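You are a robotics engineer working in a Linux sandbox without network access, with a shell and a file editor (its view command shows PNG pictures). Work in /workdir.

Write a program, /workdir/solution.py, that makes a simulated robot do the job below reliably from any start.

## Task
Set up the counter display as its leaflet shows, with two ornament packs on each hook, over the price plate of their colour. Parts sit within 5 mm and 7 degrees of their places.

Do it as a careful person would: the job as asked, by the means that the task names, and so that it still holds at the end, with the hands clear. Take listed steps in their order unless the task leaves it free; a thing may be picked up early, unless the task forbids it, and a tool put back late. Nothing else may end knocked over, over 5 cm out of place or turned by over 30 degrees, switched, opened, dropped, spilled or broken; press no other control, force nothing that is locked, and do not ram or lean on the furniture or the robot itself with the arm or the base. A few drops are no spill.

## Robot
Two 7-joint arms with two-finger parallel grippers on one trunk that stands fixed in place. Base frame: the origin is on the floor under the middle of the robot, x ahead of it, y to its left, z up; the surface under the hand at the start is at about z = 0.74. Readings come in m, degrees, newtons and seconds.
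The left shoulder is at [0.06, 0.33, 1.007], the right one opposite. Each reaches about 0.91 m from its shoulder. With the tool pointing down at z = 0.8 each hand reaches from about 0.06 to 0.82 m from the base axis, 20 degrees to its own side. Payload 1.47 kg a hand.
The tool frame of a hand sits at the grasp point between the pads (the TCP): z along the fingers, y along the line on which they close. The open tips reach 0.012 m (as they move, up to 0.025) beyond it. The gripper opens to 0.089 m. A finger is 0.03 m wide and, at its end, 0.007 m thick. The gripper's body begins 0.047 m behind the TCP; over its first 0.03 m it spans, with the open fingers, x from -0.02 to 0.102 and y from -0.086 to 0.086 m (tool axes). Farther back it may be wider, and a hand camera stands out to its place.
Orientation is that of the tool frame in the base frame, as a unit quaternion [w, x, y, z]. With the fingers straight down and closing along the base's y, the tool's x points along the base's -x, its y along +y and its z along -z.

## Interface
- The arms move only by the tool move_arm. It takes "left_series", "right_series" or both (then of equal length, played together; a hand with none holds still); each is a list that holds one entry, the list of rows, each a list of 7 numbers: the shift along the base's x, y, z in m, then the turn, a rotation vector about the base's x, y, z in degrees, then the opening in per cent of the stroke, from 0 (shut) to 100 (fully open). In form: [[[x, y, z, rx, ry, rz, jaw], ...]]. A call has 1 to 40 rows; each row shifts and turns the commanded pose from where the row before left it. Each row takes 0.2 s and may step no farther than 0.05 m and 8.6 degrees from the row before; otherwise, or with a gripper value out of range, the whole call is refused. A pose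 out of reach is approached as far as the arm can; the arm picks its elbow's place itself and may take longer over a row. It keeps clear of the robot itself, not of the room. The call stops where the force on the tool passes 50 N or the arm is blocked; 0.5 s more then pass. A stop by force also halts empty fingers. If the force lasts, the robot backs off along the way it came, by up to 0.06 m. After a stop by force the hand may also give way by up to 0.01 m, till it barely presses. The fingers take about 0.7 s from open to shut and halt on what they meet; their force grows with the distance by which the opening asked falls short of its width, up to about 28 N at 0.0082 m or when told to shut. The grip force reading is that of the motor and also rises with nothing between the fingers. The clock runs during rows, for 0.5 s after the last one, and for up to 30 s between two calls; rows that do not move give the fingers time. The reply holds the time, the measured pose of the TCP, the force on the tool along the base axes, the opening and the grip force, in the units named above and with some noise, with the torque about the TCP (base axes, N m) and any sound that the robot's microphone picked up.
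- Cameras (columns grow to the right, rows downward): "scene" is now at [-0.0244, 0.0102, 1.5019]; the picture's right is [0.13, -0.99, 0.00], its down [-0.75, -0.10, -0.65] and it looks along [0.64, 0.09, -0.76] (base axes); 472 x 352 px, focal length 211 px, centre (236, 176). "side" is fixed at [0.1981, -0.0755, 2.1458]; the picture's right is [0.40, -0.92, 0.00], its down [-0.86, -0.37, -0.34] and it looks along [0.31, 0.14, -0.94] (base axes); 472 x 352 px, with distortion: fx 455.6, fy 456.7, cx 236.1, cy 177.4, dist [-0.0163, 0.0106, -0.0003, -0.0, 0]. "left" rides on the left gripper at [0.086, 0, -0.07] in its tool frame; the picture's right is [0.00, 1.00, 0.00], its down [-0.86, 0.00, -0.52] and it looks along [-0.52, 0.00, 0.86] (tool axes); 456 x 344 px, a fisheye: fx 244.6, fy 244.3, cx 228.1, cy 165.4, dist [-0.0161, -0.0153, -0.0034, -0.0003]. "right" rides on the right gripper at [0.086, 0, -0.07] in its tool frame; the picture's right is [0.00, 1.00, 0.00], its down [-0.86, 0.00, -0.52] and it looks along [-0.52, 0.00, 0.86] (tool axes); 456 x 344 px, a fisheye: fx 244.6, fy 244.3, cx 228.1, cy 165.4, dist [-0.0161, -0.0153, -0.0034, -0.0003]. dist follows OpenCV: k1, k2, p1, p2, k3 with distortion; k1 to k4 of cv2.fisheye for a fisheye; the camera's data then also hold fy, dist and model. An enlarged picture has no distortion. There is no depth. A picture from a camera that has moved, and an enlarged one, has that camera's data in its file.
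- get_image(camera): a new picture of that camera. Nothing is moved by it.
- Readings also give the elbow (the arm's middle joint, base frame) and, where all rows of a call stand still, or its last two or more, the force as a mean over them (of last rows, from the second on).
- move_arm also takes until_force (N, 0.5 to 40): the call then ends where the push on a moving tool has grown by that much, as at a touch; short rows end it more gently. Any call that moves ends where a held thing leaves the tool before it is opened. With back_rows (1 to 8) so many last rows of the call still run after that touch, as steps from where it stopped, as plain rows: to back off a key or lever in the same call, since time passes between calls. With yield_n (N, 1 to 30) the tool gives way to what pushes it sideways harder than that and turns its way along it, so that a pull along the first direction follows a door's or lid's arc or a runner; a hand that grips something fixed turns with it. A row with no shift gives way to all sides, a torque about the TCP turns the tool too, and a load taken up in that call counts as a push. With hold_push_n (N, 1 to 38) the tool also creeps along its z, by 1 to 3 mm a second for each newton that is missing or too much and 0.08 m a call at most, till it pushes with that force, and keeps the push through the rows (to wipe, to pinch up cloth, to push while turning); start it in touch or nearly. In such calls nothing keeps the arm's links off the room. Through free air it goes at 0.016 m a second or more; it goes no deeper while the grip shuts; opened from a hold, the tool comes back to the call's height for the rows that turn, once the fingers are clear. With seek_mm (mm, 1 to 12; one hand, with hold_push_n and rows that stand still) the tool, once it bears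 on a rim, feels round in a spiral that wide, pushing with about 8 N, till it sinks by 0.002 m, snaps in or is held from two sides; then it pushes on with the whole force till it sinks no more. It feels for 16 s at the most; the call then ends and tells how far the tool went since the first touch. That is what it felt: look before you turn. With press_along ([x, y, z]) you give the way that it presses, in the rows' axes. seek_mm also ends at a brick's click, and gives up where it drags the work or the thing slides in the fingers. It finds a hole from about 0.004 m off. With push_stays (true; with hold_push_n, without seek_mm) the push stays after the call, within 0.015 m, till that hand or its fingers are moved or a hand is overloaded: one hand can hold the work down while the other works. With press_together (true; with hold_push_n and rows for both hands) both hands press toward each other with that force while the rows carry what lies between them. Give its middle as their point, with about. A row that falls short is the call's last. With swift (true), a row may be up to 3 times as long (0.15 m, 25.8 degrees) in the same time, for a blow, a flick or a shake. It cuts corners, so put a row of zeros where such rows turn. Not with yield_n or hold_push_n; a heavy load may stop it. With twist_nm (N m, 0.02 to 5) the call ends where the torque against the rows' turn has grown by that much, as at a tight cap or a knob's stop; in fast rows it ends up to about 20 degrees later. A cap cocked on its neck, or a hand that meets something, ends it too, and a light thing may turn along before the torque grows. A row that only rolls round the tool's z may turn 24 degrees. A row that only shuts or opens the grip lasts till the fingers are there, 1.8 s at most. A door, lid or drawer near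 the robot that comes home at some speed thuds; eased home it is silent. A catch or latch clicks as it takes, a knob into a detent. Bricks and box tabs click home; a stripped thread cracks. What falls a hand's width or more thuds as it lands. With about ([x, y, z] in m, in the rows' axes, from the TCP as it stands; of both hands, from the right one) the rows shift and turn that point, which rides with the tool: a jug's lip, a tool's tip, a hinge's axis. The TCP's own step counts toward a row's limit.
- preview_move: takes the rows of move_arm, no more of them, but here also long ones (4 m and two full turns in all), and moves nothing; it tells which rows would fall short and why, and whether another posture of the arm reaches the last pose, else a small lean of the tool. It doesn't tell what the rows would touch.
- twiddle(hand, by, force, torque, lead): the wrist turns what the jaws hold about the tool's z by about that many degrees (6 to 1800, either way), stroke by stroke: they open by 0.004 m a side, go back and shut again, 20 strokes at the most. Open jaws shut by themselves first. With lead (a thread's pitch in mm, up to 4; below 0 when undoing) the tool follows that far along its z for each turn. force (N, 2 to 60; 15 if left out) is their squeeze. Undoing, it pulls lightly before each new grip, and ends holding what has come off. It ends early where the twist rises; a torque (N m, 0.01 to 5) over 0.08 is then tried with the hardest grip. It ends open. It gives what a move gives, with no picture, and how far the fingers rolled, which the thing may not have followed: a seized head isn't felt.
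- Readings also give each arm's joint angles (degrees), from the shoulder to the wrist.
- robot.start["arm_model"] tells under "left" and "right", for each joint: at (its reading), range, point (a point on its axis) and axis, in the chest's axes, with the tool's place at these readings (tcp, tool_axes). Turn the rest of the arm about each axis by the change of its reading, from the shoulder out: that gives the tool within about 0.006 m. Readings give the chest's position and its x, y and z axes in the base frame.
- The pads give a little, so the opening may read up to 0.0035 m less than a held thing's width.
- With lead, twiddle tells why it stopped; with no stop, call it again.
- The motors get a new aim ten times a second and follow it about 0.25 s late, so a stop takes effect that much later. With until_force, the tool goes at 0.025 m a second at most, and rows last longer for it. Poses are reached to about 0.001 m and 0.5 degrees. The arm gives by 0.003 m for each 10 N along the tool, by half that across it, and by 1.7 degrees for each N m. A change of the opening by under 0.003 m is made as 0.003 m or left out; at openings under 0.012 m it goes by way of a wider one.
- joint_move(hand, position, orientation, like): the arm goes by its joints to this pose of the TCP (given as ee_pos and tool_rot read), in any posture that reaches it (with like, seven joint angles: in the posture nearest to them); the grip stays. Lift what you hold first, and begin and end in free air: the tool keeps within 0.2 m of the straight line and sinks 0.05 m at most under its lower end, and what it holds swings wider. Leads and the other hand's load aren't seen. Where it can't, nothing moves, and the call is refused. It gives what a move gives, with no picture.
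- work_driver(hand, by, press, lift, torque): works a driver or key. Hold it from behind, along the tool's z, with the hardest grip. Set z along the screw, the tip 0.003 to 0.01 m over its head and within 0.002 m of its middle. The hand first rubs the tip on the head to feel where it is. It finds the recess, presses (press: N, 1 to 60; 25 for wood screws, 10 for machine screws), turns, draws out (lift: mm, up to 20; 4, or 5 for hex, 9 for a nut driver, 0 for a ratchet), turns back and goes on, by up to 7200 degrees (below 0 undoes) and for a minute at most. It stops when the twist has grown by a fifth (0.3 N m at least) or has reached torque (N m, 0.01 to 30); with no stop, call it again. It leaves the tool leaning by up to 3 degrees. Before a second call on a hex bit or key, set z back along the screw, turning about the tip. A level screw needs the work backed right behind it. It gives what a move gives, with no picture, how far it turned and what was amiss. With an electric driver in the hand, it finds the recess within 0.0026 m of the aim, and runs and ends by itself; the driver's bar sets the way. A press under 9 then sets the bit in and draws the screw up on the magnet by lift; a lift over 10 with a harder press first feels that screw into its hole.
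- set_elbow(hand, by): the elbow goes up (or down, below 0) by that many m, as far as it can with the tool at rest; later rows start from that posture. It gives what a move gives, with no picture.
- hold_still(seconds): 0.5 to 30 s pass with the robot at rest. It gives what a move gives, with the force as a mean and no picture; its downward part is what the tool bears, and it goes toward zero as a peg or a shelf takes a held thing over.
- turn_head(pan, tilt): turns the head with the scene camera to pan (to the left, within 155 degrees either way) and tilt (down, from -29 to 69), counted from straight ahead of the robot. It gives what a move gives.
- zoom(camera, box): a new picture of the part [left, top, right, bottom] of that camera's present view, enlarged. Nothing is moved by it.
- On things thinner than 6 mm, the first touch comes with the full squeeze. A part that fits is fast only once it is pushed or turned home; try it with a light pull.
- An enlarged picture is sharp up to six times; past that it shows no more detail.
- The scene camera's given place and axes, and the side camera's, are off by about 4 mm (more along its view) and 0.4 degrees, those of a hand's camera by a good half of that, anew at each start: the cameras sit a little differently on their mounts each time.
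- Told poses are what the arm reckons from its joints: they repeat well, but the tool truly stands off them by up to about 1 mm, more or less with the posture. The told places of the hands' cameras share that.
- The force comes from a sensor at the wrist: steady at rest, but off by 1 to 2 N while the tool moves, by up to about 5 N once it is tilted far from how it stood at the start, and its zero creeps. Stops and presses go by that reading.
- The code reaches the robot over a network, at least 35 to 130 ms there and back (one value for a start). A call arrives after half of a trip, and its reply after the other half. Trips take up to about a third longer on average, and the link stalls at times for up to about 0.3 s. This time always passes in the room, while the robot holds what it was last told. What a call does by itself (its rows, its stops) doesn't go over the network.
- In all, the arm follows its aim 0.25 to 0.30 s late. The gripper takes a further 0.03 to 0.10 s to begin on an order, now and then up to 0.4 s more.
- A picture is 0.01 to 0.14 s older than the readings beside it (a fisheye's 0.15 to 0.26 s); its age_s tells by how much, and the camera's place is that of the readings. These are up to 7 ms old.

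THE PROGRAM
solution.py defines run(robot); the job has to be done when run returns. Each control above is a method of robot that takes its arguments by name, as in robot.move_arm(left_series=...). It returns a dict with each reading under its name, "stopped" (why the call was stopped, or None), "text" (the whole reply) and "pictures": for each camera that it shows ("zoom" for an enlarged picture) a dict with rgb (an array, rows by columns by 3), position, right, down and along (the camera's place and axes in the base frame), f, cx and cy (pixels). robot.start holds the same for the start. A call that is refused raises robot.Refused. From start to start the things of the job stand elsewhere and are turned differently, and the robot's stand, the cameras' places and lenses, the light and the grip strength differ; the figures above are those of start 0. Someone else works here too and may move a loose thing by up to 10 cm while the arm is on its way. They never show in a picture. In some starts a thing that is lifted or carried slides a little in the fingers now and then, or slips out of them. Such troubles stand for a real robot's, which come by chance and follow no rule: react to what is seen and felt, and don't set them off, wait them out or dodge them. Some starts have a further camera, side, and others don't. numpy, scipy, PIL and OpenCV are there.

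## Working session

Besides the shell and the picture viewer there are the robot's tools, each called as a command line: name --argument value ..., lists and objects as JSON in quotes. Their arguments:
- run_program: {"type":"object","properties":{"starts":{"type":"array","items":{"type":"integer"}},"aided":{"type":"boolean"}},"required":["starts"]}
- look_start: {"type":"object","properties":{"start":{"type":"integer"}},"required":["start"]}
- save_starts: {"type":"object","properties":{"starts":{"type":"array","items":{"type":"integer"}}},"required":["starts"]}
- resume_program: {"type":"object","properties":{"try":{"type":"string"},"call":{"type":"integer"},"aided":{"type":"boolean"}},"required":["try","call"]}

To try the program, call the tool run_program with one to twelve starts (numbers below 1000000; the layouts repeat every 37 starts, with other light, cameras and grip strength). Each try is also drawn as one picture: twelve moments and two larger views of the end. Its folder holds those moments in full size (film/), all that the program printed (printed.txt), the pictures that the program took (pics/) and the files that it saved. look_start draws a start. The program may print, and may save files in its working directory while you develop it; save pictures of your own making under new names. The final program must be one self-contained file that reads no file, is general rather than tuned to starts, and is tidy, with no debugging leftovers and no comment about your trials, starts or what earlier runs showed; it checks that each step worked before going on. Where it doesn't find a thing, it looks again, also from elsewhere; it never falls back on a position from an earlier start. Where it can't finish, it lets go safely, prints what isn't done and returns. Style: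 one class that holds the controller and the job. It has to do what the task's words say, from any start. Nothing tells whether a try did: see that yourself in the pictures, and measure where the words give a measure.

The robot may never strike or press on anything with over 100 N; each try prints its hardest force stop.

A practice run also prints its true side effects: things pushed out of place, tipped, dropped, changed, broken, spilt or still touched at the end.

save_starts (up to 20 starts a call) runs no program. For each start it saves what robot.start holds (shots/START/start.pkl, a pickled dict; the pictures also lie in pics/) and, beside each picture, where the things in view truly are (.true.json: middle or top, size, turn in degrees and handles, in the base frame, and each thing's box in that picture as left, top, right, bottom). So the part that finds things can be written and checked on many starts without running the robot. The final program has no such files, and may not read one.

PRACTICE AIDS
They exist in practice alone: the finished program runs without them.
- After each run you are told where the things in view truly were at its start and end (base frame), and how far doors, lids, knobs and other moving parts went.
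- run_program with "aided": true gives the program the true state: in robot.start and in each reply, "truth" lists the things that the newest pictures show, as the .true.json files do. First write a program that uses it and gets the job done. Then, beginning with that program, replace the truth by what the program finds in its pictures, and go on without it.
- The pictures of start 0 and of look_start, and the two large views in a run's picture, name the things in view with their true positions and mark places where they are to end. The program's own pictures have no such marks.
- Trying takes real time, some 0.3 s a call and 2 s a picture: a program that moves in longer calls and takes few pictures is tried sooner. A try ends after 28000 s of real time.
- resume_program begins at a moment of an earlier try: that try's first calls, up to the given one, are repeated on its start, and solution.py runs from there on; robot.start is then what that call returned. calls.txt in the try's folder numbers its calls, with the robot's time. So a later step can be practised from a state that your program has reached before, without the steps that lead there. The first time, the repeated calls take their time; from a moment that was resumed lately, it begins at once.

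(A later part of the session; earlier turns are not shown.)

```bash
cd /workdir/dev; cat p3.py
```

```text
    # ------------------------------------------------------ reach and clearance

    def postures(self, hand, tools):
        """For each pose of the tool: the postures that give it, and how awkward they are."""
        rolls = around(165, 5)
        flange = (tools[..., None, :, :] @ turn("z", rolls - 180))[..., :3, :3]
        ray = tools[..., None, :3, 3] - flange @ WRIST - self.shoulders[hand]
        upper, fore = norm(UPPER_ARM), norm(FOREARM)
        upper_slant, fore_slant = np.arctan2(*UPPER_ARM[::2]), np.arctan2(*FOREARM[::2])
        bend = np.arccos(((dot(ray, ray) - upper ** 2 - fore ** 2) / (2 * upper * fore)).clip(-1, 1))
        elbow = bend + upper_slant - fore_slant
        slant = upper_slant + np.arctan2(fore * np.sin(bend), upper + fore * np.cos(bend))
        ray, pitch_axis = unit(ray), flange[..., 1]
        across = pitch_axis - dot(ray, pitch_axis)[..., None] * ray
        share = -dot(ray, pitch_axis) / (np.tan(elbow - slant) * norm(across) + 1e-9)
        possible, share, across = (bend > 0.3) & (abs(share) < 1), share.clip(-1, 1)[..., None], unit(across)
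        joints, costs = [], []
        for branch in (1, -1):
            sag = share * across + branch * np.sqrt(1 - share ** 2) * np.cross(ray, across)
            y, cos, sin = np.cross(ray, sag), np.cos(slant)[..., None], np.sin(slant)[..., None]
            x, z = sin * ray + cos * sag, cos * ray - sin * sag
            sign = np.where(x[..., 2] > 0, -1, 1)
            fore_x = np.cos(elbow)[..., None] * x - np.sin(elbow)[..., None] * z
            fore_z = np.cross(fore_x, y)
            q = np.degrees(np.stack([-np.arctan2(sign * z[..., 1], sign * z[..., 0]),
                                     sign * np.arccos(z[..., 2].clip(-1, 1)),
                                     -np.arctan2(sign * y[..., 2], -sign * x[..., 2]), elbow,
                                     np.arctan2(dot(fore_x, pitch_axis), dot(y, pitch_axis)),
                                     np.arctan2(-dot(fore_z, flange[..., 0]), dot(fore_z, flange[..., 2])),
                                     np.radians(rolls) + 0 * elbow], -1))
            q[..., ::2] *= SIDES[hand]
            swivel = np.degrees(np.arctan2(y[..., 2], -sag[..., 2]))
            spare = np.minimum(q - self.limits[0], self.limits[1] - q)
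            cost = ((swivel / 50) ** 2 + (q[..., 4] / 120) ** 2 + ((1 - spare / 30).clip(0) ** 2).sum(-1)
                    + ((70 - q[..., 3]).clip(0) / 25) ** 2 + 2 * np.exp(-(q[..., 5].clip(0) / 25) ** 2)
                    + ((q[..., [3, 5]] - 135).clip(0) ** 2).sum(-1) / 200)
            joints.append(q)
            costs.append(np.where(possible & (spare.min(-1) > 8) & (abs(swivel) < 80), cost, np.inf))
        return np.concatenate(joints, -2), np.concatenate(costs, -1)

    def easiest(self, hand, paths):
        """For each short path of the tool: the postures along it, and how awkward they are."""
        joints, costs = self.postures(hand, paths)
        costs = costs.mean(1)
        return joints[np.arange(len(paths)), :, costs.argmin(1)], costs.min(1)

    def stations(self, hand, tool, offset):
        """The postures with the tool at a pose, at an offset from it and drawn back; None if they are out of reach."""
        joints, cost = self.easiest(hand, np.array([[tool, shift(*offset) @ tool, tool @ shift(z=-STANDOFF)]]))
        return joints[0] if np.isfinite(cost[0]) else None

    def akin(self, hand, tool, like):
        """The posture for a pose of the tool that is most like another one; None if there is none."""
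        joints, costs = self.postures(hand, tool)
        change = joints - like
        change[:, 0], change[:, 2] = change[:, 0] + change[:, 2], 0.2 * (change[:, 0] - change[:, 2])
        costs = norm(change) + 5 * costs
        return joints[costs.argmin()] if np.isfinite(costs.min()) and norm(change[costs.argmin()]) < 90 else None

    def staleness(self, hand, tools):
        """A cost for those poses of a hand that are like its recent ones, so that a new try differs from the last."""
        recent = np.reshape([tool for other, tool in self.visits if other == hand], (-1, 1, 4, 4))
        return np.exp(-(norm((tools - recent) @ self.eyes[hand][:, 3]) / 50) ** 2).sum(0) ** 2

    @staticmethod
    def nearer_first(thing):
        return sorted(SIDES, key=lambda hand: -SIDES[hand] * middle_of(thing)[1])

    def obstacles(self, but=()):
        """Points on everything that stands on the work top."""
        things = [thing for thing in self.things if not any(thing is other for other in but)]
        sway = [apply(thing.pose, SWAY) for thing in things if thing.kind == "hook" and thing.place and self.wary]
        return np.vstack([apply(thing.pose, thing.shape.cloud) for thing in things] + sway + [self.clutter])

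    def surroundings(self, hand, cell=8):
        """Points on all that an arm has to keep clear of; nothing can be where it is now."""
        other = [apply(pose, skin(boxes, 30)) for pose, boxes in self.arm_solids(OTHER[hand])]
        groups = [(thin(self.obstacles([self.loads[hand]]), cell), 0.5),
                  (np.vstack([skin(TRUNK + 25 * SHRINK, 50), *other]), FREE)]
        for pose, boxes in self.arm_solids(hand)[1:]:
            groups = [(points[~inside(boxes - margin * SHRINK, apply(inverse(pose), points))], margin)
                      for points, margin in groups]
        return np.vstack([points for points, _ in groups])

    def room(self, solids, points, limit):
        """The least distance, up to a limit, of solids from some points, the work top and the wall."""
        for pose, boxes in solids:
            tips = apply(pose, corners(boxes))
            limit = min(limit, tips[:, 2].min() - TABLE, self.before_wall(tips).min())
            if limit <= 0:
                return 0.0
            limit = gaps(boxes, (points - pose[:3, 3]) @ pose[:3, :3], np.zeros((1, 3)), limit)[0]
        return limit

    def hand_solids(self, hand, tool):
        """A hand and what it holds, with the tool at a pose."""
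        load = self.loads[hand]
        return [(tool, hand_boxes(self.opening(hand)))] + ([(tool @ load.grip, load.shape.bulk)] if load else [])

    def arm_room(self, hand, joints, points, limit):
        _, fore, wrist, tool = self.links(hand, joints)
        return self.room(self.hand_solids(hand, tool) + list(zip((fore, wrist), LINK_BOXES[1:])), points, limit)

    # ------------------------------------------------------------------ routes

    def way_out(self, hand, tool, joints):
        """A pose in free air, with its posture, that the tool gets to in a roomy straight line from a tight place."""
        points = self.surroundings(hand, 3)
        start = self.arm_room(hand, joints, points, FREE)
        best = 30 / (start + 1), tool, joints
        inward = unit((self.shoulders[hand] - tool[:3, 3]) * (1, 1, 0))
        ways = [UP - tool[:3, 2], -tool[:3, 2], UP, UP + inward, UP + 3 * inward, -tool[:3, 1], tool[:3, 1]]
        for way in unit(np.array(ways)) if start < FREE else ():
            posture, risk, dread = joints, 0, self.chance.uniform(1, 1.5)
            for length in np.arange(8, 200, 8):
                pose = shift(*length * way) @ tool
                posture = self.akin(hand, pose, posture)
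                room = -1 if posture is None else self.arm_room(hand, posture, points, FREE)
                if room < min(start - 0.5, 4) or room <= 0 and length > 25:
                    break
                risk += dread / (room + 1) ** 2
                best = min(best, (risk + 30 / (room + 1), pose, posture), key=lambda entry: entry[0])
                if risk + 30 / (FREE + 1) >= best[0]:
                    break
        return best[1:]

    def route(self, hand, goal):
        """The postures to pass through on the way to another."""
        ends, points = [self.joints(hand), goal], self.surroundings(hand)
        room, nodes, verdicts = min(self.arm_room(hand, joints, points, FREE) for joints in ends), list(ends), {}
        for count, share, via in ((0, 0.75, []), (30, 0.75, []), (40, 0.55, []), (40, 0.55, [PARKED]), (60, 0.3, [])):
            nodes += [*via, *self.detours(hand, [ends[0], *via, goal], count, (110, 65), points, share * room)]
            verdicts = {leg: free for leg, free in verdicts.items() if free}
            path = self.shortest(hand, np.array(nodes), verdicts, points, share * room)
            if path:
                for spread in (70, 50, 30) * 3 if self.loads[hand] else ():
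                    nodes += self.detours(hand, path, 14, (-140, spread), points, share * room)
                    path = self.shortest(hand, np.array(nodes), verdicts, points, share * room)
                    heights = self.links(hand, np.linspace(path[:-1], path[1:], 5))[3][..., 2, 3]
                    if spread < 70 and heights.max() < max(heights[0, 0], heights[-1, -1]) + 25:
                        break
                return path
        raise Setback(f"there is no free way for the {hand} arm")

    def detours(self, hand, path, count, scatter, points, needed):
        """Roomy postures scattered round a path: each the lowest from a rise on."""
        rise, spread = scatter
        for share in self.chance.uniform(-0.3, len(path) - 0.7, count):
            like = np.array([np.interp(share, range(len(path)), angles) for angles in np.transpose(path)])
            tool = shift(*self.chance.normal(0, spread, 3)) @ self.links(hand, like)[3]
            for height in np.arange(max(rise, TABLE + 60 - tool[2, 3]), max(rise, 0) + 60, 25):
                joints = self.akin(hand, shift(z=height) @ tool, like)
                if joints is not None and self.arm_room(hand, joints, points, FREE) > needed + 4:
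                    yield joints
                    break

    def hazard(self, hand, postures):
        """What it would cost if a load fell in some postures: from high up, off the work top or on other things."""
        load = self.loads[hand]
        spots = (self.links(hand, postures)[3] @ load.grip @ shift(*load.shape.middle))[..., :3, 3]
        others = np.vstack([thin(self.clutter * (1, 1, 0), 50), (0, 0, 0)])
        nearest = norm(spots[..., None, :2] - others[:, :2]).min(-1)
        return ((spots[..., 2] - TABLE) / 130) ** 4 + 3 * ~self.over_top(spots, 70) + 3 * (nearest < 90)

    def shortest(self, hand, nodes, verdicts, points, needed):
        """The shortest roomy way from the first of some postures to the second; for a load, also the safest."""
        spans = norm((nodes[:, None] - nodes) * JOINT_WEIGHTS) + 20
        lengths = spans * (1 + sum(self.hazard(hand, nodes[:, None] * share + nodes * (1 - share))
                                   for share in np.arange(0.1, 1, 0.2)) / 5 if self.loads[hand] else 1)
        for (a, b), free in verdicts.items():
            lengths[a, b] *= free
        while True:
            distances, previous = dijkstra(lengths, indices=0, return_predecessors=True)
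            if np.isinf(distances[1]):
                return None
            path = [1]
            while path[0]:
                path.insert(0, previous[path[0]])
            for a, b in zip(path, path[1:]):
                if (a, b) not in verdicts:
                    between = self.chance.permutation(np.linspace(nodes[a], nodes[b], int(spans[a, b] / 3))[1:])
                    verdicts[a, b] = verdicts[b, a] = all(self.arm_room(hand, joints, points, needed + 1) > needed
                                                          for joints in between)
                if not verdicts[a, b]:
                    lengths[a, b] = lengths[b, a] = 0
                    break
            else:
                return list(nodes[path])

    def insight(self, edges, eyes, solids):
        """For each eye: how firmly the edges that it sees pin down a shift, as a matrix."""
        edges = edges[:48]
        rays = edges[:, :3] - eyes[:, None]
        hidden = self.hidden(np.tile(edges[:, :3], (len(eyes), 1)), np.repeat(eyes, len(edges), 0), solids)
        normals = np.cross(unit(rays), edges[:, 3:]) * ~hidden.reshape(*rays.shape[:2], 1)
        return normals.transpose(0, 2, 1) @ normals / len(edges)

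    def vantage(self, hand, groups, others=(), distances=(220, 290, 370), lowest=15):
        """A pose and posture from which a hand sees of some groups of edges what some other eyes do not."""
        middle = np.mean([group[:, :3].mean(0) for group in groups], 0)
        azimuth, elevation, distance = grid(np.arange(0, 360, 15), np.arange(lowest, 85, 13), distances).T
        views = shift(*middle) @ turn("z", azimuth) @ turn("y", 90 + elevation) @ shift(z=-distance)
        near = (norm(views[:, :3, 3] - self.shoulders[hand]) < 800) & (self.before_wall(views[:, :3, 3]) > 120)
        views, costs = views[near], distance[near] / 150 + 0.5 * self.chance.random(near.sum())
        solids = [(thing.pose, thing.shape.boxes) for thing in self.things] + self.arm_solids(OTHER[hand])[:3]
        solids.append((self.tool(OTHER[hand]), hand_boxes(self.opening(OTHER[hand]))[:-2]))
        for group in groups:
            known = 0.004 * np.eye(3) + (self.insight(group, np.array(others), solids).sum(0) if len(others) else 0)
            fresh = self.insight(group, views[:, :3, 3], solids)
            costs += (3 * np.log(np.trace(inverse(known + fresh), axis1=1, axis2=2))
                      - np.log(np.trace(fresh, axis1=1, axis2=2) + 0.02)) / len(groups) ** 0.5
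        for eye in others:
            costs += 2 * (views[:, :3, 2] @ unit(middle - eye)) ** 2
        holds = turn("z", np.arange(0, 360, 60)) @ turn("y", 15) @ shift(*-self.eyes[hand][:3, 3])
        points, best = self.surroundings(hand), (np.inf, None, None)
        for batch in np.array_split(costs.argsort(), 12):
            if not len(batch) or costs[batch[0]] + 1 > best[0]:
                break
            tools = (views[batch, None] @ holds).reshape(-1, 4, 4)
            joints, effort = self.easiest(hand, tools[:, None])
            total = np.repeat(costs[batch], len(holds)) + 0.5 * effort + norm(joints[:, 0] - self.joints(hand)) / 400
            total += self.staleness(hand, tools)
            for k in total.argsort():
                if total[k] < best[0] and self.arm_room(hand, joints[k, 0], points, 55) > 54:
                    best = total[k], tools[k], joints[k, 0]
        return best[1:]

    # ------------------------------------------------------------------- grips

    @staticmethod
    def grip_table(kind):
        """The tool's poses in a part's frame, the widths held, and the cost of each with each shift of the pads."""
        frames, widths, costs = [], [], []
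        pad = grid(np.arange(-14.5, 15), [0], np.arange(-16.5, 12))
        for (axis, width, spot, cost), tilt in product(GRIPS[kind], np.arange(0, 360, 15)):
            frame = shift(*spot) @ (turn("z", 90), np.eye(4), turn("x", 90))[axis] @ turn("y", tilt)
            row = []
            for move in PAD_SHIFTS:
                sides = [inside(SHAPES[kind].boxes, apply(frame, pad + move + (0, s * (width / 2 - 0.3), 0)))
                         for s in (-1, 1)]
                touch = pad[sides[0] | sides[1]]
                firm = min(map(np.sum, sides)) >= (4 if kind == "plate" else 40)
                row.append(cost + 40 / (1 + touch.var(0).sum()) + norm(touch.mean(0) / 12) ** 2 if firm else np.inf)
            for flip in (0, 180):
                frames.append(frame @ shift(z=12 - tip_depth(width)) @ turn("z", flip))
                widths.append(width)
                costs.append(np.array(row)[[((PAD_SHIFTS == move * (-1 if flip else 1, 1, 1)).all(1)).argmax()
                                            for move in PAD_SHIFTS]])
        return SimpleNamespace(frames=np.array(frames), widths=np.array(widths), costs=np.array(costs))

    def options(self, thing, pose, path, slack, wanted=None, table=None):
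        """For each hand, grip and shift: the cost of holding a thing at a pose and along a path that leads there."""
        table = table or self.grip_tables[thing.kind]
        tools = pose @ table.frames
        costs = np.full((len(SIDES), *table.costs.shape), np.inf)
        wanted = np.isfinite(table.costs if wanted is None else wanted) & np.isinf(costs) & (tools[:, 2, 2:3] < 0.1)
        rows = np.flatnonzero(wanted.any((0, 2)))
        if not len(rows):
            return costs
        paths = np.stack([tools[rows], shift(*path[0]) @ tools[rows], tools[rows] @ shift(z=-STANDOFF)], 1)
        points = self.obstacles([thing])
        rough = np.vstack([thin(points, 16), skin(TRUNK, 50)])
        points = points[norm(points - pose[:3, 3]) < 380]
        points = np.vstack([points[norm(points - pose[:3, 3]) < thing.shape.radius + 110], thin(points, 10)])
        own = apply(pose, thing.shape.cloud)
        reach = np.full(costs.shape[:2], np.inf)
        for h, hand in enumerate(SIDES):
            for row, joints, cost in zip(rows, *self.easiest(hand, paths)):
                if np.isfinite(cost) and wanted[h, row].any():
                    room = min(self.room(zip(self.links(hand, posture)[1:3], LINK_BOXES[1:]), rough, 40)
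                               for posture in joints[::2])
                    reach[h, row] = cost + 10 / room if room > 10 else np.inf
            reach[h] += self.staleness(hand, tools)
        for row in np.flatnonzero(np.isfinite(reach).any(0)):
            tool, width = tools[row], table.widths[row]
            shut, spread = hand_boxes(width), hand_boxes(width + 2 * slack)
            spread[:, 0, 2] -= STANDOFF
            tips = apply(tool, corners(np.vstack([shut, spread])))
            room = np.minimum(tips[:, 2].min() - TABLE + PAD_SHIFTS @ tool[2, :3], self.before_wall(tips).min() - 10)
            local = apply(inverse(tool), points)
            tests = [(spread, apply(inverse(tool), own), 2), (spread, local, 10)]
            for boxes, cloud, limit in tests + [(shut, local - step @ tool[:3, :3], 10) for step in path]:
                live = np.flatnonzero((room > 0.8) & wanted[:, row].any(0))
                if len(live):
                    room[live] = np.minimum(room[live], 10 / limit * gaps(boxes, cloud, PAD_SHIFTS[live], limit))
            tight = np.where((room > 0.8) & wanted[:, row], 4 / room.clip(0.8, 10), np.inf)
            costs[:, row] = reach[:, row, None] + tight + table.costs[row] / 2 + 0.4 * (1 + tool[2, 2])
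        return costs

    def slack(self):
        """How far the fingers open beyond each side of a part that they are to take."""
        return PICK_SLACK if self.wary else LEAST_SLACK

    def takings(self, thing, pose=None):
        """The ways to have a thing in a hand: as it is held now, or picked up from a pose."""
        if pose is None and any(thing is load for load in self.loads.values()):
            costs = np.full((len(SIDES), 1, len(PAD_SHIFTS)), np.inf)
            costs[[thing is self.loads[hand] for hand in SIDES], 0, 0] = 0
            table = SimpleNamespace(frames=inverse(thing.grip)[None], widths=[thing.width],
                                    costs=np.zeros(costs.shape[1:]))
        else:
            table, pose = self.grip_tables[thing.kind], thing.pose if pose is None else pose
            costs = self.options(thing, pose, np.outer((LIFT, LIFT / 2, 0), UP), self.slack())
        return SimpleNamespace(thing=thing, pose=pose, table=table, costs=costs)

    def plan(self, takings, pose, path):
        """The cheapest way to take a thing and bring it to a pose, or to one that looks the same."""
        thing, table, picks = takings.thing, takings.table, takings.costs
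        targets = self.variants(thing.kind, pose)
        costs = np.array([picks + self.options(thing, target, path, PLACE_SLACK, picks, table) for target in targets])
        for t, h, row, k in zip(*np.unravel_index(costs.argsort(None)[:np.isfinite(costs).sum()], costs.shape)):
            hand, frame = list(SIDES)[h], table.frames[row] @ shift(*PAD_SHIFTS[k])
            if all(end is None or self.stations(hand, end @ frame, offset) is not None
                   for end, offset in ((takings.pose, LIFT * UP), (targets[t], path[0]))):
                return SimpleNamespace(cost=costs[t, h, row, k], thing=thing, hand=hand, frame=frame,
                                       width=table.widths[row], variant=t, target=targets[t])
        return SimpleNamespace(cost=np.inf)

    # ------------------------------------------------------------------ places

    def holder(self, kind, key):
        """The thing that has been put in a place of the display, if any."""
        return next((thing for thing in self.all(kind) if thing.place == key), None)

    def seat(self, kind, key):
        """A place of the display: the pose of its part, the offsets of the way there, and what bears the part."""
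        base = self.all("base")[0]
        if kind == "upright":
            pose, bearers = base.pose @ shift(key * SOCKET[0], SOCKET[1], FLOOR) @ turn("z", 90 + 90 * key), [base]
        elif kind == "plate":
            pose, bearers = base.pose @ shift(COLUMNS[key], RAIL, FLOOR), [base]
        elif kind == "bar":
            bearers = [self.holder("upright", side) for side in (-1, 1)]
            left, right = (apply(upright.pose, (0, 0, SLOT_FLOOR)) for upright in bearers)
            pose = shift(*(left + right) / 2) @ turn("z", np.degrees(np.arctan2(*(right - left)[1::-1])))
        elif kind == "hook":
            bearers = [self.holder("bar", 0)]
            facing = turn("z", 0 if bearers[0].pose[:3, 0] @ base.pose[:3, 0] > 0 else 180)
            notch = bearers[0].pose @ facing @ shift(COLUMNS[key], 0, NOTCH_FLOOR)
            pose = notch @ turn("x", -np.degrees(notch[2, 1]) / 2) @ shift(z=-CLIP_CEILING)  # a leaning bar gives way
        else:
            bearers = [self.holder("hook", key[0])]
            (_, knee, tip), depth = np.array(ROD), PACK_DEPTHS[key[1]]
            rod = apply(bearers[0].pose, [tip - (0, 14, 0), tip - (0, 0, 1.5), knee + UP, (0, -depth, knee[2])])
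            pose = shift(*rod[-1] - (HOLE + HOLE_RADIUS - ROD_RADIUS) * UP)
            pose[:3, :3] = base.pose[:3, :3]
            return pose, np.vstack([rod - pose[:3, 3] - HOLE * UP, 0.4 * UP]), bearers
        return pose, np.outer((DEPTHS[kind] + HOVER, DEPTHS[kind] / 2, 0), UP), bearers

    @staticmethod
    def variants(kind, pose):
        return [pose, pose @ turn("z", 180)] if kind in REVERSIBLE else [pose]

    def free_poses(self, thing, near=(470, 0), further=()):
        """Poses in which a thing could be put on the bare work top: upright ones first, roomy and near a spot."""
        points = thin(self.obstacles([thing]), 10)
        spots = thin(self.bare, 25)
        spots = spots[self.over_top(spots, 45)]
        room = norm(spots[:, None, :2] - points[:, :2]).min(1)
        spots = spots[np.argsort(norm(spots[:, :2] - near) / 5 - room.clip(0, 90))]
        for number, attitude in enumerate([*resting(thing.kind), *further]):
            turns = turn("z", np.arange(0, 180 if thing.kind in REVERSIBLE and not number else 360, 45)) @ attitude
            chosen = np.full((1, 3), np.inf)
            for spot in spots:
                if len(chosen) < (5 if number else 8) and norm(chosen - spot).min() > 70:
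                    poses = [pose for pose in shift(*spot) @ turns
                             if self.over_top(apply(pose, corners(thing.shape.bulk)), 20).all()
                             and self.room([(shift(z=20) @ pose, thing.shape.bulk)], points + 20 * UP, 19) > 18]
                    chosen = np.vstack([chosen, spot]) if poses else chosen
                    yield from poses

    def plan_stopover(self, takings, pose, path):
        """The best way to put a thing down where it can be taken on to a pose, at once or by further stopovers."""
        thing, best = takings.thing, SimpleNamespace(cost=np.inf)
        onward = np.min([self.options(thing, target, path, PLACE_SLACK)
                         for target in self.variants(thing.kind, pose)], 0)
        for number, stop in enumerate(self.free_poses(thing) if np.isfinite(onward).any() else ()):
            if best.cost < 7 + number / 3:
                break
            costs = self.takings(thing, stop).costs
            remainder = (costs + onward).min()
            if np.isfinite(remainder):
                onward = np.minimum(onward, costs + remainder + 3)
                plan = self.plan(takings, stop, DESCENT)
                plan.cost += remainder
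                best = min(best, plan, key=lambda option: option.cost)
        return best

    def resting_place(self, hand):
        """A pose on its own side of the work top to which a hand can bring its load; else the one that it has."""
        load = self.loads[hand]
        lowest = min(apply(pose, corners(boxes))[:, 2].min() for pose, boxes in self.hand_solids(hand, self.tool(hand)))
        as_held = shift(*-middle_of(load)[:2], 3 - lowest) @ load.pose
        poses = self.free_poses(load, (480, 250 * SIDES[hand]), [as_held])
        plans = (self.plan(self.takings(load), pose, DESCENT) for pose in poses)
        return next((plan.target for plan in plans if np.isfinite(plan.cost)), load.pose)

    def escapes(self, thing):
        """Shifts that slide a hemmed-in thing to where it can be picked up, the best first."""
        points, middle, found = self.obstacles([thing]), middle_of(thing), []
        points = apply(inverse(thing.pose), points[points[:, 2] > extent_of(thing)[:, 2].min() + 2.5])
        for way in turn("z", np.arange(0, 360, 22.5))[:, :3, 0]:
            moves = np.outer(np.arange(10, 190, 10), way)
            free = gaps(thing.shape.bulk, points, moves @ thing.pose[:3, :3], 3) > 2
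            free &= self.over_top(middle + moves, 45)
            for move in moves[free.cumprod() > 0][2::3]:
                rise = np.diff(self.support(thing.kind, np.array([middle, middle + move]), False))
                cost = self.takings(thing, shift(*move + rise * UP) @ thing.pose).costs.min()
                if np.isfinite(cost):
                    found.append((cost + norm(move) / 20, move))
                    break
        return [move for _, move in sorted(found, key=lambda entry: entry[0])]

    def plan_drag(self, thing):
        """A way to draw a hemmed-in thing out with a fingertip on it, if there is one."""
        azimuth, tilt, roll = grid(np.arange(0, 360, 15), (0, 20, 35, 50, 60, 70, 78), np.arange(0, 360, 90)).T
        tools = turn("z", azimuth) @ turn("y", 180 + tilt) @ turn("z", roll)
        tips = np.c_[-np.sign(tools[:, 2, :2].round(3)) * (16, 7.5), np.full(len(tools), tip_depth(0))]
        body = apply(thing.pose, corners(thing.shape.boxes[:1]))
        tools = shift(*body.mean(0)[:2], body[:, 2].max()) @ tools @ shift(*-tips.T)
        points = np.vstack([thin(self.obstacles([thing]), 5), skin(TRUNK, 50)])
        for move, hand in product(self.escapes(thing), self.nearer_first(thing)):
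            paths = shift(*np.linspace(0, move, 7).T) @ tools[:, None]
            paths = np.concatenate([paths[:, [0, -1]] @ shift(z=-STANDOFF), paths], 1)
            joints, costs = self.easiest(hand, paths)
            for k in np.argsort(costs + tilt / 20 + self.staleness(hand, tools))[:np.isfinite(costs).sum()]:
                if all(self.room([(frames[3], hand_boxes(0)), *zip(frames[1:3], LINK_BOXES[1:])], points, 4) > 3
                       for frames in zip(*self.links(hand, joints[k]))):
                    return SimpleNamespace(thing=thing, hand=hand, tool=tools[k], joints=joints[k, 0], move=move)

    @staticmethod
    def colour_for(kind, key):
        return {"upright": "pale", "bar": "steel", "hook": "dark", "plate": key, "pack": np.ravel(key)[0]}[kind]

    def loose(self, kind, key):
        """The parts that could go to a place."""
        return [thing for thing in self.all(kind, self.colour_for(kind, key)) if thing.place is None]

    def plan_ahead(self):
        """A stopover for a part that the growing display would put out of reach, if there is such a part."""
        real = list(self.things)
        now = {id(thing): self.takings(thing) for thing in real if thing.kind in GRIPS and thing.place is None}
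        try:
            for kind, key in PLACES:
                if not self.holder(kind, key):
                    pose, path, _ = self.seat(kind, key)
                    for part in self.loose(kind, key):
                        if self.takings(part).costs.min() > max(5, now[id(part)].costs.min() + 1):
                            plan = self.plan_stopover(now[id(part)], pose, path)
                            if np.isfinite(plan.cost):
                                return plan
                    self.things.append(make(kind, None, pose, key))
        finally:
            self.things = real
```

```bash
cd /workdir/dev; sed -n 1,340p p4.py
```

```text
    # ------------------------------------------------------------------ moving

    def note(self, reply):
        """Take in a reply; what the hands hold goes with them."""
        self.reading = reply
        for hand, load in self.loads.items():
            if load:
                load.pose = self.tool(hand) @ load.grip
        return reply["stopped"]

    def glide(self, hand, poses, step=25.0, **options):
        """Move the tool in straight lines through some poses; tells why it stopped short, if it did."""
        rows, aim = [], self.aims[hand]
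        for pose in poses:
            move = difference(aim, pose)
            count = int(max(norm(move[:3]), 4 * norm(move[3:])) / step) + 1
            rows += [[*move[:3] / 1000 / count, *move[3:] / count, 100 * self.jaws[hand] / STROKE]] * count
            aim = pose
        for first in range(0, len(rows), 40):
            series = {hand + "_series": [np.array(rows[first:first + 40]).tolist()]}
            stopped = self.note(self.robot.move_arm(**series, **options))
            if stopped:
                break
        missed = norm(difference(self.tool(hand), aim)) > 7
        self.aims[hand] = self.tool(hand) if stopped or missed else aim
        self.check_load(hand)
        return stopped or ("out of reach" if missed else None)

    def go(self, hand, *poses, **options):
        """Move the tool where nothing should be in its way."""
        stopped = self.glide(hand, poses, **options)
        if stopped:
            raise Setback(f"the {hand} arm stopped: {stopped}")

    def grip(self, hand, opening):
        self.jaws[hand] = float(np.clip(opening, 0, STROKE))
        rows = [[0, 0, 0, 0, 0, 0, 100 * self.jaws[hand] / STROKE]] * 2
        self.note(self.robot.move_arm(**{hand + "_series": [rows]}))

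    def holds(self, hand, width):
        return abs(self.opening(hand) - width + 1) < 3 and self.opening(hand) > self.jaws[hand] + 0.7

    def check_load(self, hand):
        load = self.loads[hand]
        if load and not self.holds(hand, load.width):
            self.loads[hand] = None
            self.forget(load)
            raise Setback(f"the {load.kind} slipped out of the {hand} hand")

    def swing(self, hand, joints):
        tool = self.links(hand, joints)[3]
        try:
            stopped = self.note(self.robot.joint_move(
                hand=hand, position=(tool[:3, 3] / 1000).tolist(), like=joints.tolist(),
                orientation=np.roll(Rotation.from_matrix(tool[:3, :3]).as_quat(), 1).tolist()))
        except self.robot.Refused:
            between = np.linspace(self.joints(hand), joints, 8)[1:]
            stopped = self.glide(hand, self.links(hand, between)[3])
        self.aims[hand] = self.tool(hand)
        self.check_load(hand)
        if stopped or abs(self.joints(hand) - joints)[3:].max() > 30:
            raise Setback(f"the {hand} arm did not reach its posture: {stopped or 'it took another'}")

    def travel(self, hand, goal, joints):
        """Take the tool round all obstacles to a pose, with the arm in a posture."""
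        self.clear(hand)
        route = self.route(hand, self.way_out(hand, goal, joints)[1])
        for a, b in zip(route, route[1:]):
            for posture in np.linspace(a, b, int(norm((b - a) * JOINT_WEIGHTS) / 70) + 2)[1:]:
                self.swing(hand, posture)
        if norm(difference(self.tool(hand), goal)) > 2:
            self.go(hand, goal, step=10, until_force=10)

    def park(self, hand):
        if abs(self.joints(hand) - PARKED).max() > 15:
            self.travel(hand, self.links(hand, PARKED)[3], PARKED)

    def observe(self, hand, groups, others=(), **options):
        """Bring a hand's camera to where it sees some groups of points; tells whether it could."""
        tool, joints = self.vantage(hand, groups, others, **options)
        if tool is None:
            return False
        self.visits.append((hand, tool))
        if self.jaws[hand] < 60:
            self.clear(hand)
            self.grip(hand, 70)
        self.travel(hand, tool, joints)
        self.note(self.robot.hold_still(seconds=0.5))
        return True

    def clear(self, hand):
        """Take a hand out of a tight place."""
        gate = self.way_out(hand, self.tool(hand), self.joints(hand))[0]
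        if norm(difference(self.tool(hand), gate)) > 1:
            self.go(hand, gate, step=15)

    # ---------------------------------------------------------------- surveying

    def get_bearings(self):
        """Find the work top and the base, learn from the base how the cameras truly sit, and find the rest."""
        for hand in SIDES:
            self.swing(hand, PARKED)
        self.things = []
        for pan in (3, -12, 18):
            if not self.things:
                panorama = self.panorama(pan)
                self.find(panorama, [panorama], "leaflet", "white", 1, lambda spots: spots[:, 0] > 450)
        if not self.things:
            raise Setback("the leaflet is not found")
        self.map_top(panorama)
        self.clutter = grid(np.arange(*AREA[0], 25), np.arange(*AREA[1], 25), [TABLE + 160])
        leaflet, base = self.things[0], self.find_base(panorama)
        close_ups, overviews = [], []
        for hand in SIDES:
            close_ups += self.close_ups(hand, base, 25, distances=(290, 340, 400))
            overviews += self.overviews(hand)
        self.settle(close_ups, base, 24, 2)
        self.fit(close_ups, [self.on_top(base)], 12, mounts=tuple(SIDES))
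        self.fit([panorama], [self.on_top(base, 0)], 25, mounts=("scene",))
        self.recognise([panorama], leaflet, 20)
        self.map_top(panorama)
        self.search([panorama, *overviews], INVENTORY)
        self.fit([panorama, *overviews, *close_ups], [self.on_top(thing) for thing in self.things[1:]], 3,
                 mounts=tuple(self.mounts))
        self.map_clutter(panorama)
        self.look_further([panorama, *overviews])
        self.visits = []

    def find_base(self, panorama):
        """Find the base in a panorama, or else with the cameras of the hands."""
        self.search([panorama], INVENTORY[:1])
        for hand in SIDES:
            if not self.all("base"):
                self.withdraw()
                self.search(self.overviews(hand), INVENTORY[:1])
        if not self.all("base"):
            raise Setback("the base is not found")
        return self.all("base")[0]

    def close_ups(self, hand, thing, margin, detail=None, **options):
        """Pictures of a thing from three sides, chosen to show it or a detail of it."""
        pictures, edges = [], edges_of(SimpleNamespace(pose=thing.pose, shape=detail or thing.shape))
        for _ in range(3):
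            if self.observe(hand, [edges], [picture.pose[:3, 3] for picture in pictures], **options):
                pictures += self.photographs([hand], extent_of(thing), margin)
        return pictures

    def overviews(self, hand, others=()):
        """Wide pictures from above of the near and the far part of a hand's half of the work top."""
        spots = grid(np.arange(*AREA[0], 40), np.arange(*AREA[1], 40), [TABLE + 10])
        spots = spots[self.over_top(spots, 20)]
        spots = spots[SIDES[hand] * (spots[:, 1] - self.all("leaflet")[0].pose[1, 3]) > -40]
        pictures = []
        for part in np.array_split(spots, 2):
            marks = np.c_[self.chance.permutation(part), unit(self.chance.normal(size=part.shape))]
            if self.observe(hand, [marks], others, distances=(450, 520), lowest=54):
                pictures.append(self.mosaic(hand, np.array([-0.8, -0.72]), np.array([0.8, 0.3]), (3, 2)))
        self.park(hand)
        return pictures

    def look_round(self, thing, margin, detail=None):
        """Pictures of a supposed thing from some sides, by the nearer hand if it can take them."""
        pictures = []
        self.things.append(thing)
        try:
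            for hand in self.nearer_first(thing):
                if len(pictures) < 2:
                    self.park(OTHER[hand])
                    pictures += self.close_ups(hand, thing, margin, detail, lowest=28)
        finally:
            self.things = self.things[:-1]
        return pictures

    def look_further(self, pictures):
        """Follow up what may be a missing part: in some pictures, then round where it was, and then all over."""
        for entry in self.missing():
            self.track_down(pictures, *entry, least=0.5)
            if entry in self.missing() and entry in self.last_seen:
                supposed = make(*entry, shift(*self.last_seen[entry][:2], TABLE + FLOOR))
                self.track_down([pictures[0], *self.look_round(supposed, 120)], *entry, least=0.35)
        for hand in SIDES:
            if self.missing():
                self.park(OTHER[hand])
                eyes = [picture.pose[:3, 3] for picture in pictures if picture.camera == hand]
                fresh = [pictures[0], *self.overviews(hand, eyes)]
                for entry in self.missing():
                    self.track_down(fresh, *entry, least=0.2)

    def track_down(self, pictures, kind, colour, least):
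        """Examine the likeliest things that may be a missing part, until none of its kind and colour is missing."""
        leads = [lead for source, attitude in product(pictures, resting(kind))
                 for lead in self.suggest(source, pictures, kind, colour, attitude, self.in_room, 4)]

        def promise(lead):
            spot = middle_of(lead[1])
            distance = norm((spot - self.last_seen.get((kind, colour), spot))[:2])
            return lead[0] - np.clip(distance - 150, 0, 300) / 1000 - 0.25 * self.letdowns(spot)

        for _ in range(3):
            leads = [lead for lead in leads if not self.overlaps(pictures[0], lead[1]) and promise(lead) > least]
            if leads and (kind, colour) in self.missing():
                self.examine(make(kind, colour, max(leads, key=promise)[1].pose))

    def letdowns(self, spot):
        return sum(norm(spot - other) < 30 for other in self.false_leads)

    def examine(self, thing):
        """Look closely at what may be a part, and take it for one if it is."""
        spot, pictures = middle_of(thing), self.look_round(thing, 50)
        needed = max(CREDIBLE, SURE.get(thing.kind, 0) - 0.07 * self.letdowns(spot))
        if len(pictures) < 2 or self.pin_down(pictures, thing) < needed or self.overlaps(pictures[0], thing):
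            return self.false_leads.append(spot)
        self.orient(pictures, thing)
        if thing.kind in MARKS and thing.trust < 15:
            self.orient(self.look_round(thing, 30, MARKS[thing.kind]), thing)
        elif thing.kind == "plate":
            self.read_plate(pictures, thing)
        self.lay(thing)
        thing.strayed = True
        self.things.append(thing)

    def adopt(self, pictures):
        """Fill those open places in which a missing part shows."""
        for kind, key in self.open_places():
            if (kind, self.colour_for(kind, key)) not in self.missing():
                return
            thing = make(kind, self.colour_for(kind, key), self.seat(kind, key)[0], key)
            if self.merit(pictures, thing, self.fit(pictures, [self.play_of(thing)], 5)[0]) < CREDIBLE + 0.1:
                return
            self.things.append(thing)

    def take_stock(self):
        """See that all is where it was; find again what is not."""
        for hand in SIDES:
            if self.loads[hand]:
                self.bring(hand, self.resting_place(hand), DESCENT)
            else:
                self.park(hand)
        pictures = [self.panorama()]
        self.check_loose(pictures, self.all("base"))
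        if not self.all("base"):
            self.find_base(pictures[0])
        self.check_built(pictures, self.built())
        self.check_loose(pictures, [thing for thing in self.things if thing.kind not in ("leaflet", "base")])
        self.search(pictures, [entry for entry in INVENTORY if entry[0] not in GRIPS])
        self.adopt(pictures)
        if self.missing():
            self.withdraw()
            self.look_further(pictures)

    def check_loose(self, pictures, things):
        """Forget those of some things that are not in the display and no longer show; tells whether all do."""
        gone = []
        for thing in things:
            if thing.place is None and not any(thing is load for load in self.loads.values()):
                pose, merit = thing.pose, self.recognise(pictures, thing, 4)
                if merit < CREDIBLE:
                    thing.pose = pose
                    gone += [thing] * bool(merit < 0.4 and thing.seen > 0.25)
        self.forget(*gone)
        return not gone

    def forget(self, *gone):
        """Strike some things off, together with the parts of the display that they bore."""
        for place in PLACES:
            part = self.holder(*place)
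            bearers = self.seat(*place)[2] if part else []
            if any(bearer is other and other.place is not None for bearer, other in product(bearers, gone)):
                gone += (part,)
        self.things = [thing for thing in self.things if not any(thing is other for other in gone)]
        self.last_seen.update({(thing.kind, thing.colour): middle_of(thing) for thing in gone})

    # -------------------------------------------------------- handling a part

    def look_at(self, hand, thing):
        """Measure a loose thing and its neighbours with the camera of the hand that is about to take it."""
        close_up, wide = (self.photograph(hand, extent_of(thing), margin) for margin in (22, 90))
        if self.recognise([close_up], thing, 14, swing=12) < 0.5:
            self.forget(thing)
            raise Setback(f"the {thing.kind} is not where it was")
        self.orient([close_up], thing)
        near = [other for other in self.things if other.kind in GRIPS and other is not thing
                and norm(other.pose[:3, 3] - thing.pose[:3, 3]) < 130]
        if not self.check_loose([wide], near):
            raise Setback(f"something near the {thing.kind} has moved")

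    def feel_down(self, hand, tool, width):
        """Bring the fingers round a flat thing, so low that they just clear its support once they are shut."""
        self.go(hand, tool @ shift(z=15 - STANDOFF), shift(z=8) @ tool, step=6, until_force=5)
        self.glide(hand, [shift(z=-7) @ tool], step=0.8, until_force=1.5)
        growth = tip_depth(width) - tip_depth(self.opening(hand))
        self.go(hand, shift(z=0.4 - growth * tool[2, 2]) @ self.tool(hand))

    def pick(self, plan):
        """Pick a part up, unless a close look shows that the plan no longer fits it."""
        hand, thing = plan.hand, plan.thing
        self.park(OTHER[hand])
        self.clear(hand)
        self.grip(hand, plan.width + 2 * self.slack())
        planned = thing.pose @ plan.frame
        self.visits.append((hand, planned))
        self.travel(hand, planned @ shift(z=-STANDOFF), self.stations(hand, planned, LIFT * UP)[2])
        self.look_at(hand, thing)
        tool = thing.pose @ plan.frame
        if norm(difference(planned, tool)) > 7:
            return
        if np.ptp(extent_of(thing)[:, 2]) < 12:
            self.feel_down(hand, tool, plan.width)
        else:
            self.go(hand, tool @ shift(z=15 - STANDOFF), tool, step=6, until_force=5)
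        self.grip(hand, plan.width - 3 if thing.kind == "pack" else 0)
        if not self.holds(hand, plan.width):
            self.grip(hand, plan.width + 2 * self.slack())
            self.go(hand, tool @ shift(z=-STANDOFF), step=10)
            self.forget(thing)
            raise Setback(f"the {hand} hand missed the {thing.kind}")
        thing.grip, thing.width, self.loads[hand] = inverse(self.tool(hand)) @ thing.pose, plan.width, thing
        thing.grip[1, 3], thing.tries = inverse(plan.frame)[1, 3], 0
        self.go(hand, shift(z=max(LIFT, DEPTHS.get(thing.kind, 0) + HOVER)) @ tool, step=5)

    def drag(self, plan):
        """Draw a thing along its support with the shut fingers."""
        hand = plan.hand
        self.visits.append((hand, plan.tool))
        self.park(OTHER[hand])
        self.clear(hand)
        self.grip(hand, 0)
        self.travel(hand, plan.tool @ shift(z=-STANDOFF), plan.joints)
        self.go(hand, shift(z=5) @ plan.tool, step=6, until_force=5)
        self.glide(hand, [shift(z=-3) @ plan.tool], step=1, until_force=2)
        self.glide(hand, [shift(*plan.move) @ self.tool(hand)], step=4, hold_push_n=4, press_along=[0, 0, -1])
        plan.thing.pose, self.aims[hand] = shift(*plan.move) @ plan.thing.pose, self.tool(hand)
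        above = shift(z=5) @ self.tool(hand)
        self.go(hand, above, above @ shift(z=-STANDOFF), step=6, until_force=8)

    def bring(self, hand, target, path):
        """Carry a load to just before a path that leads to a pose; tells whether it got there."""
        load = self.loads[hand]
        tool = target @ inverse(load.grip)
```

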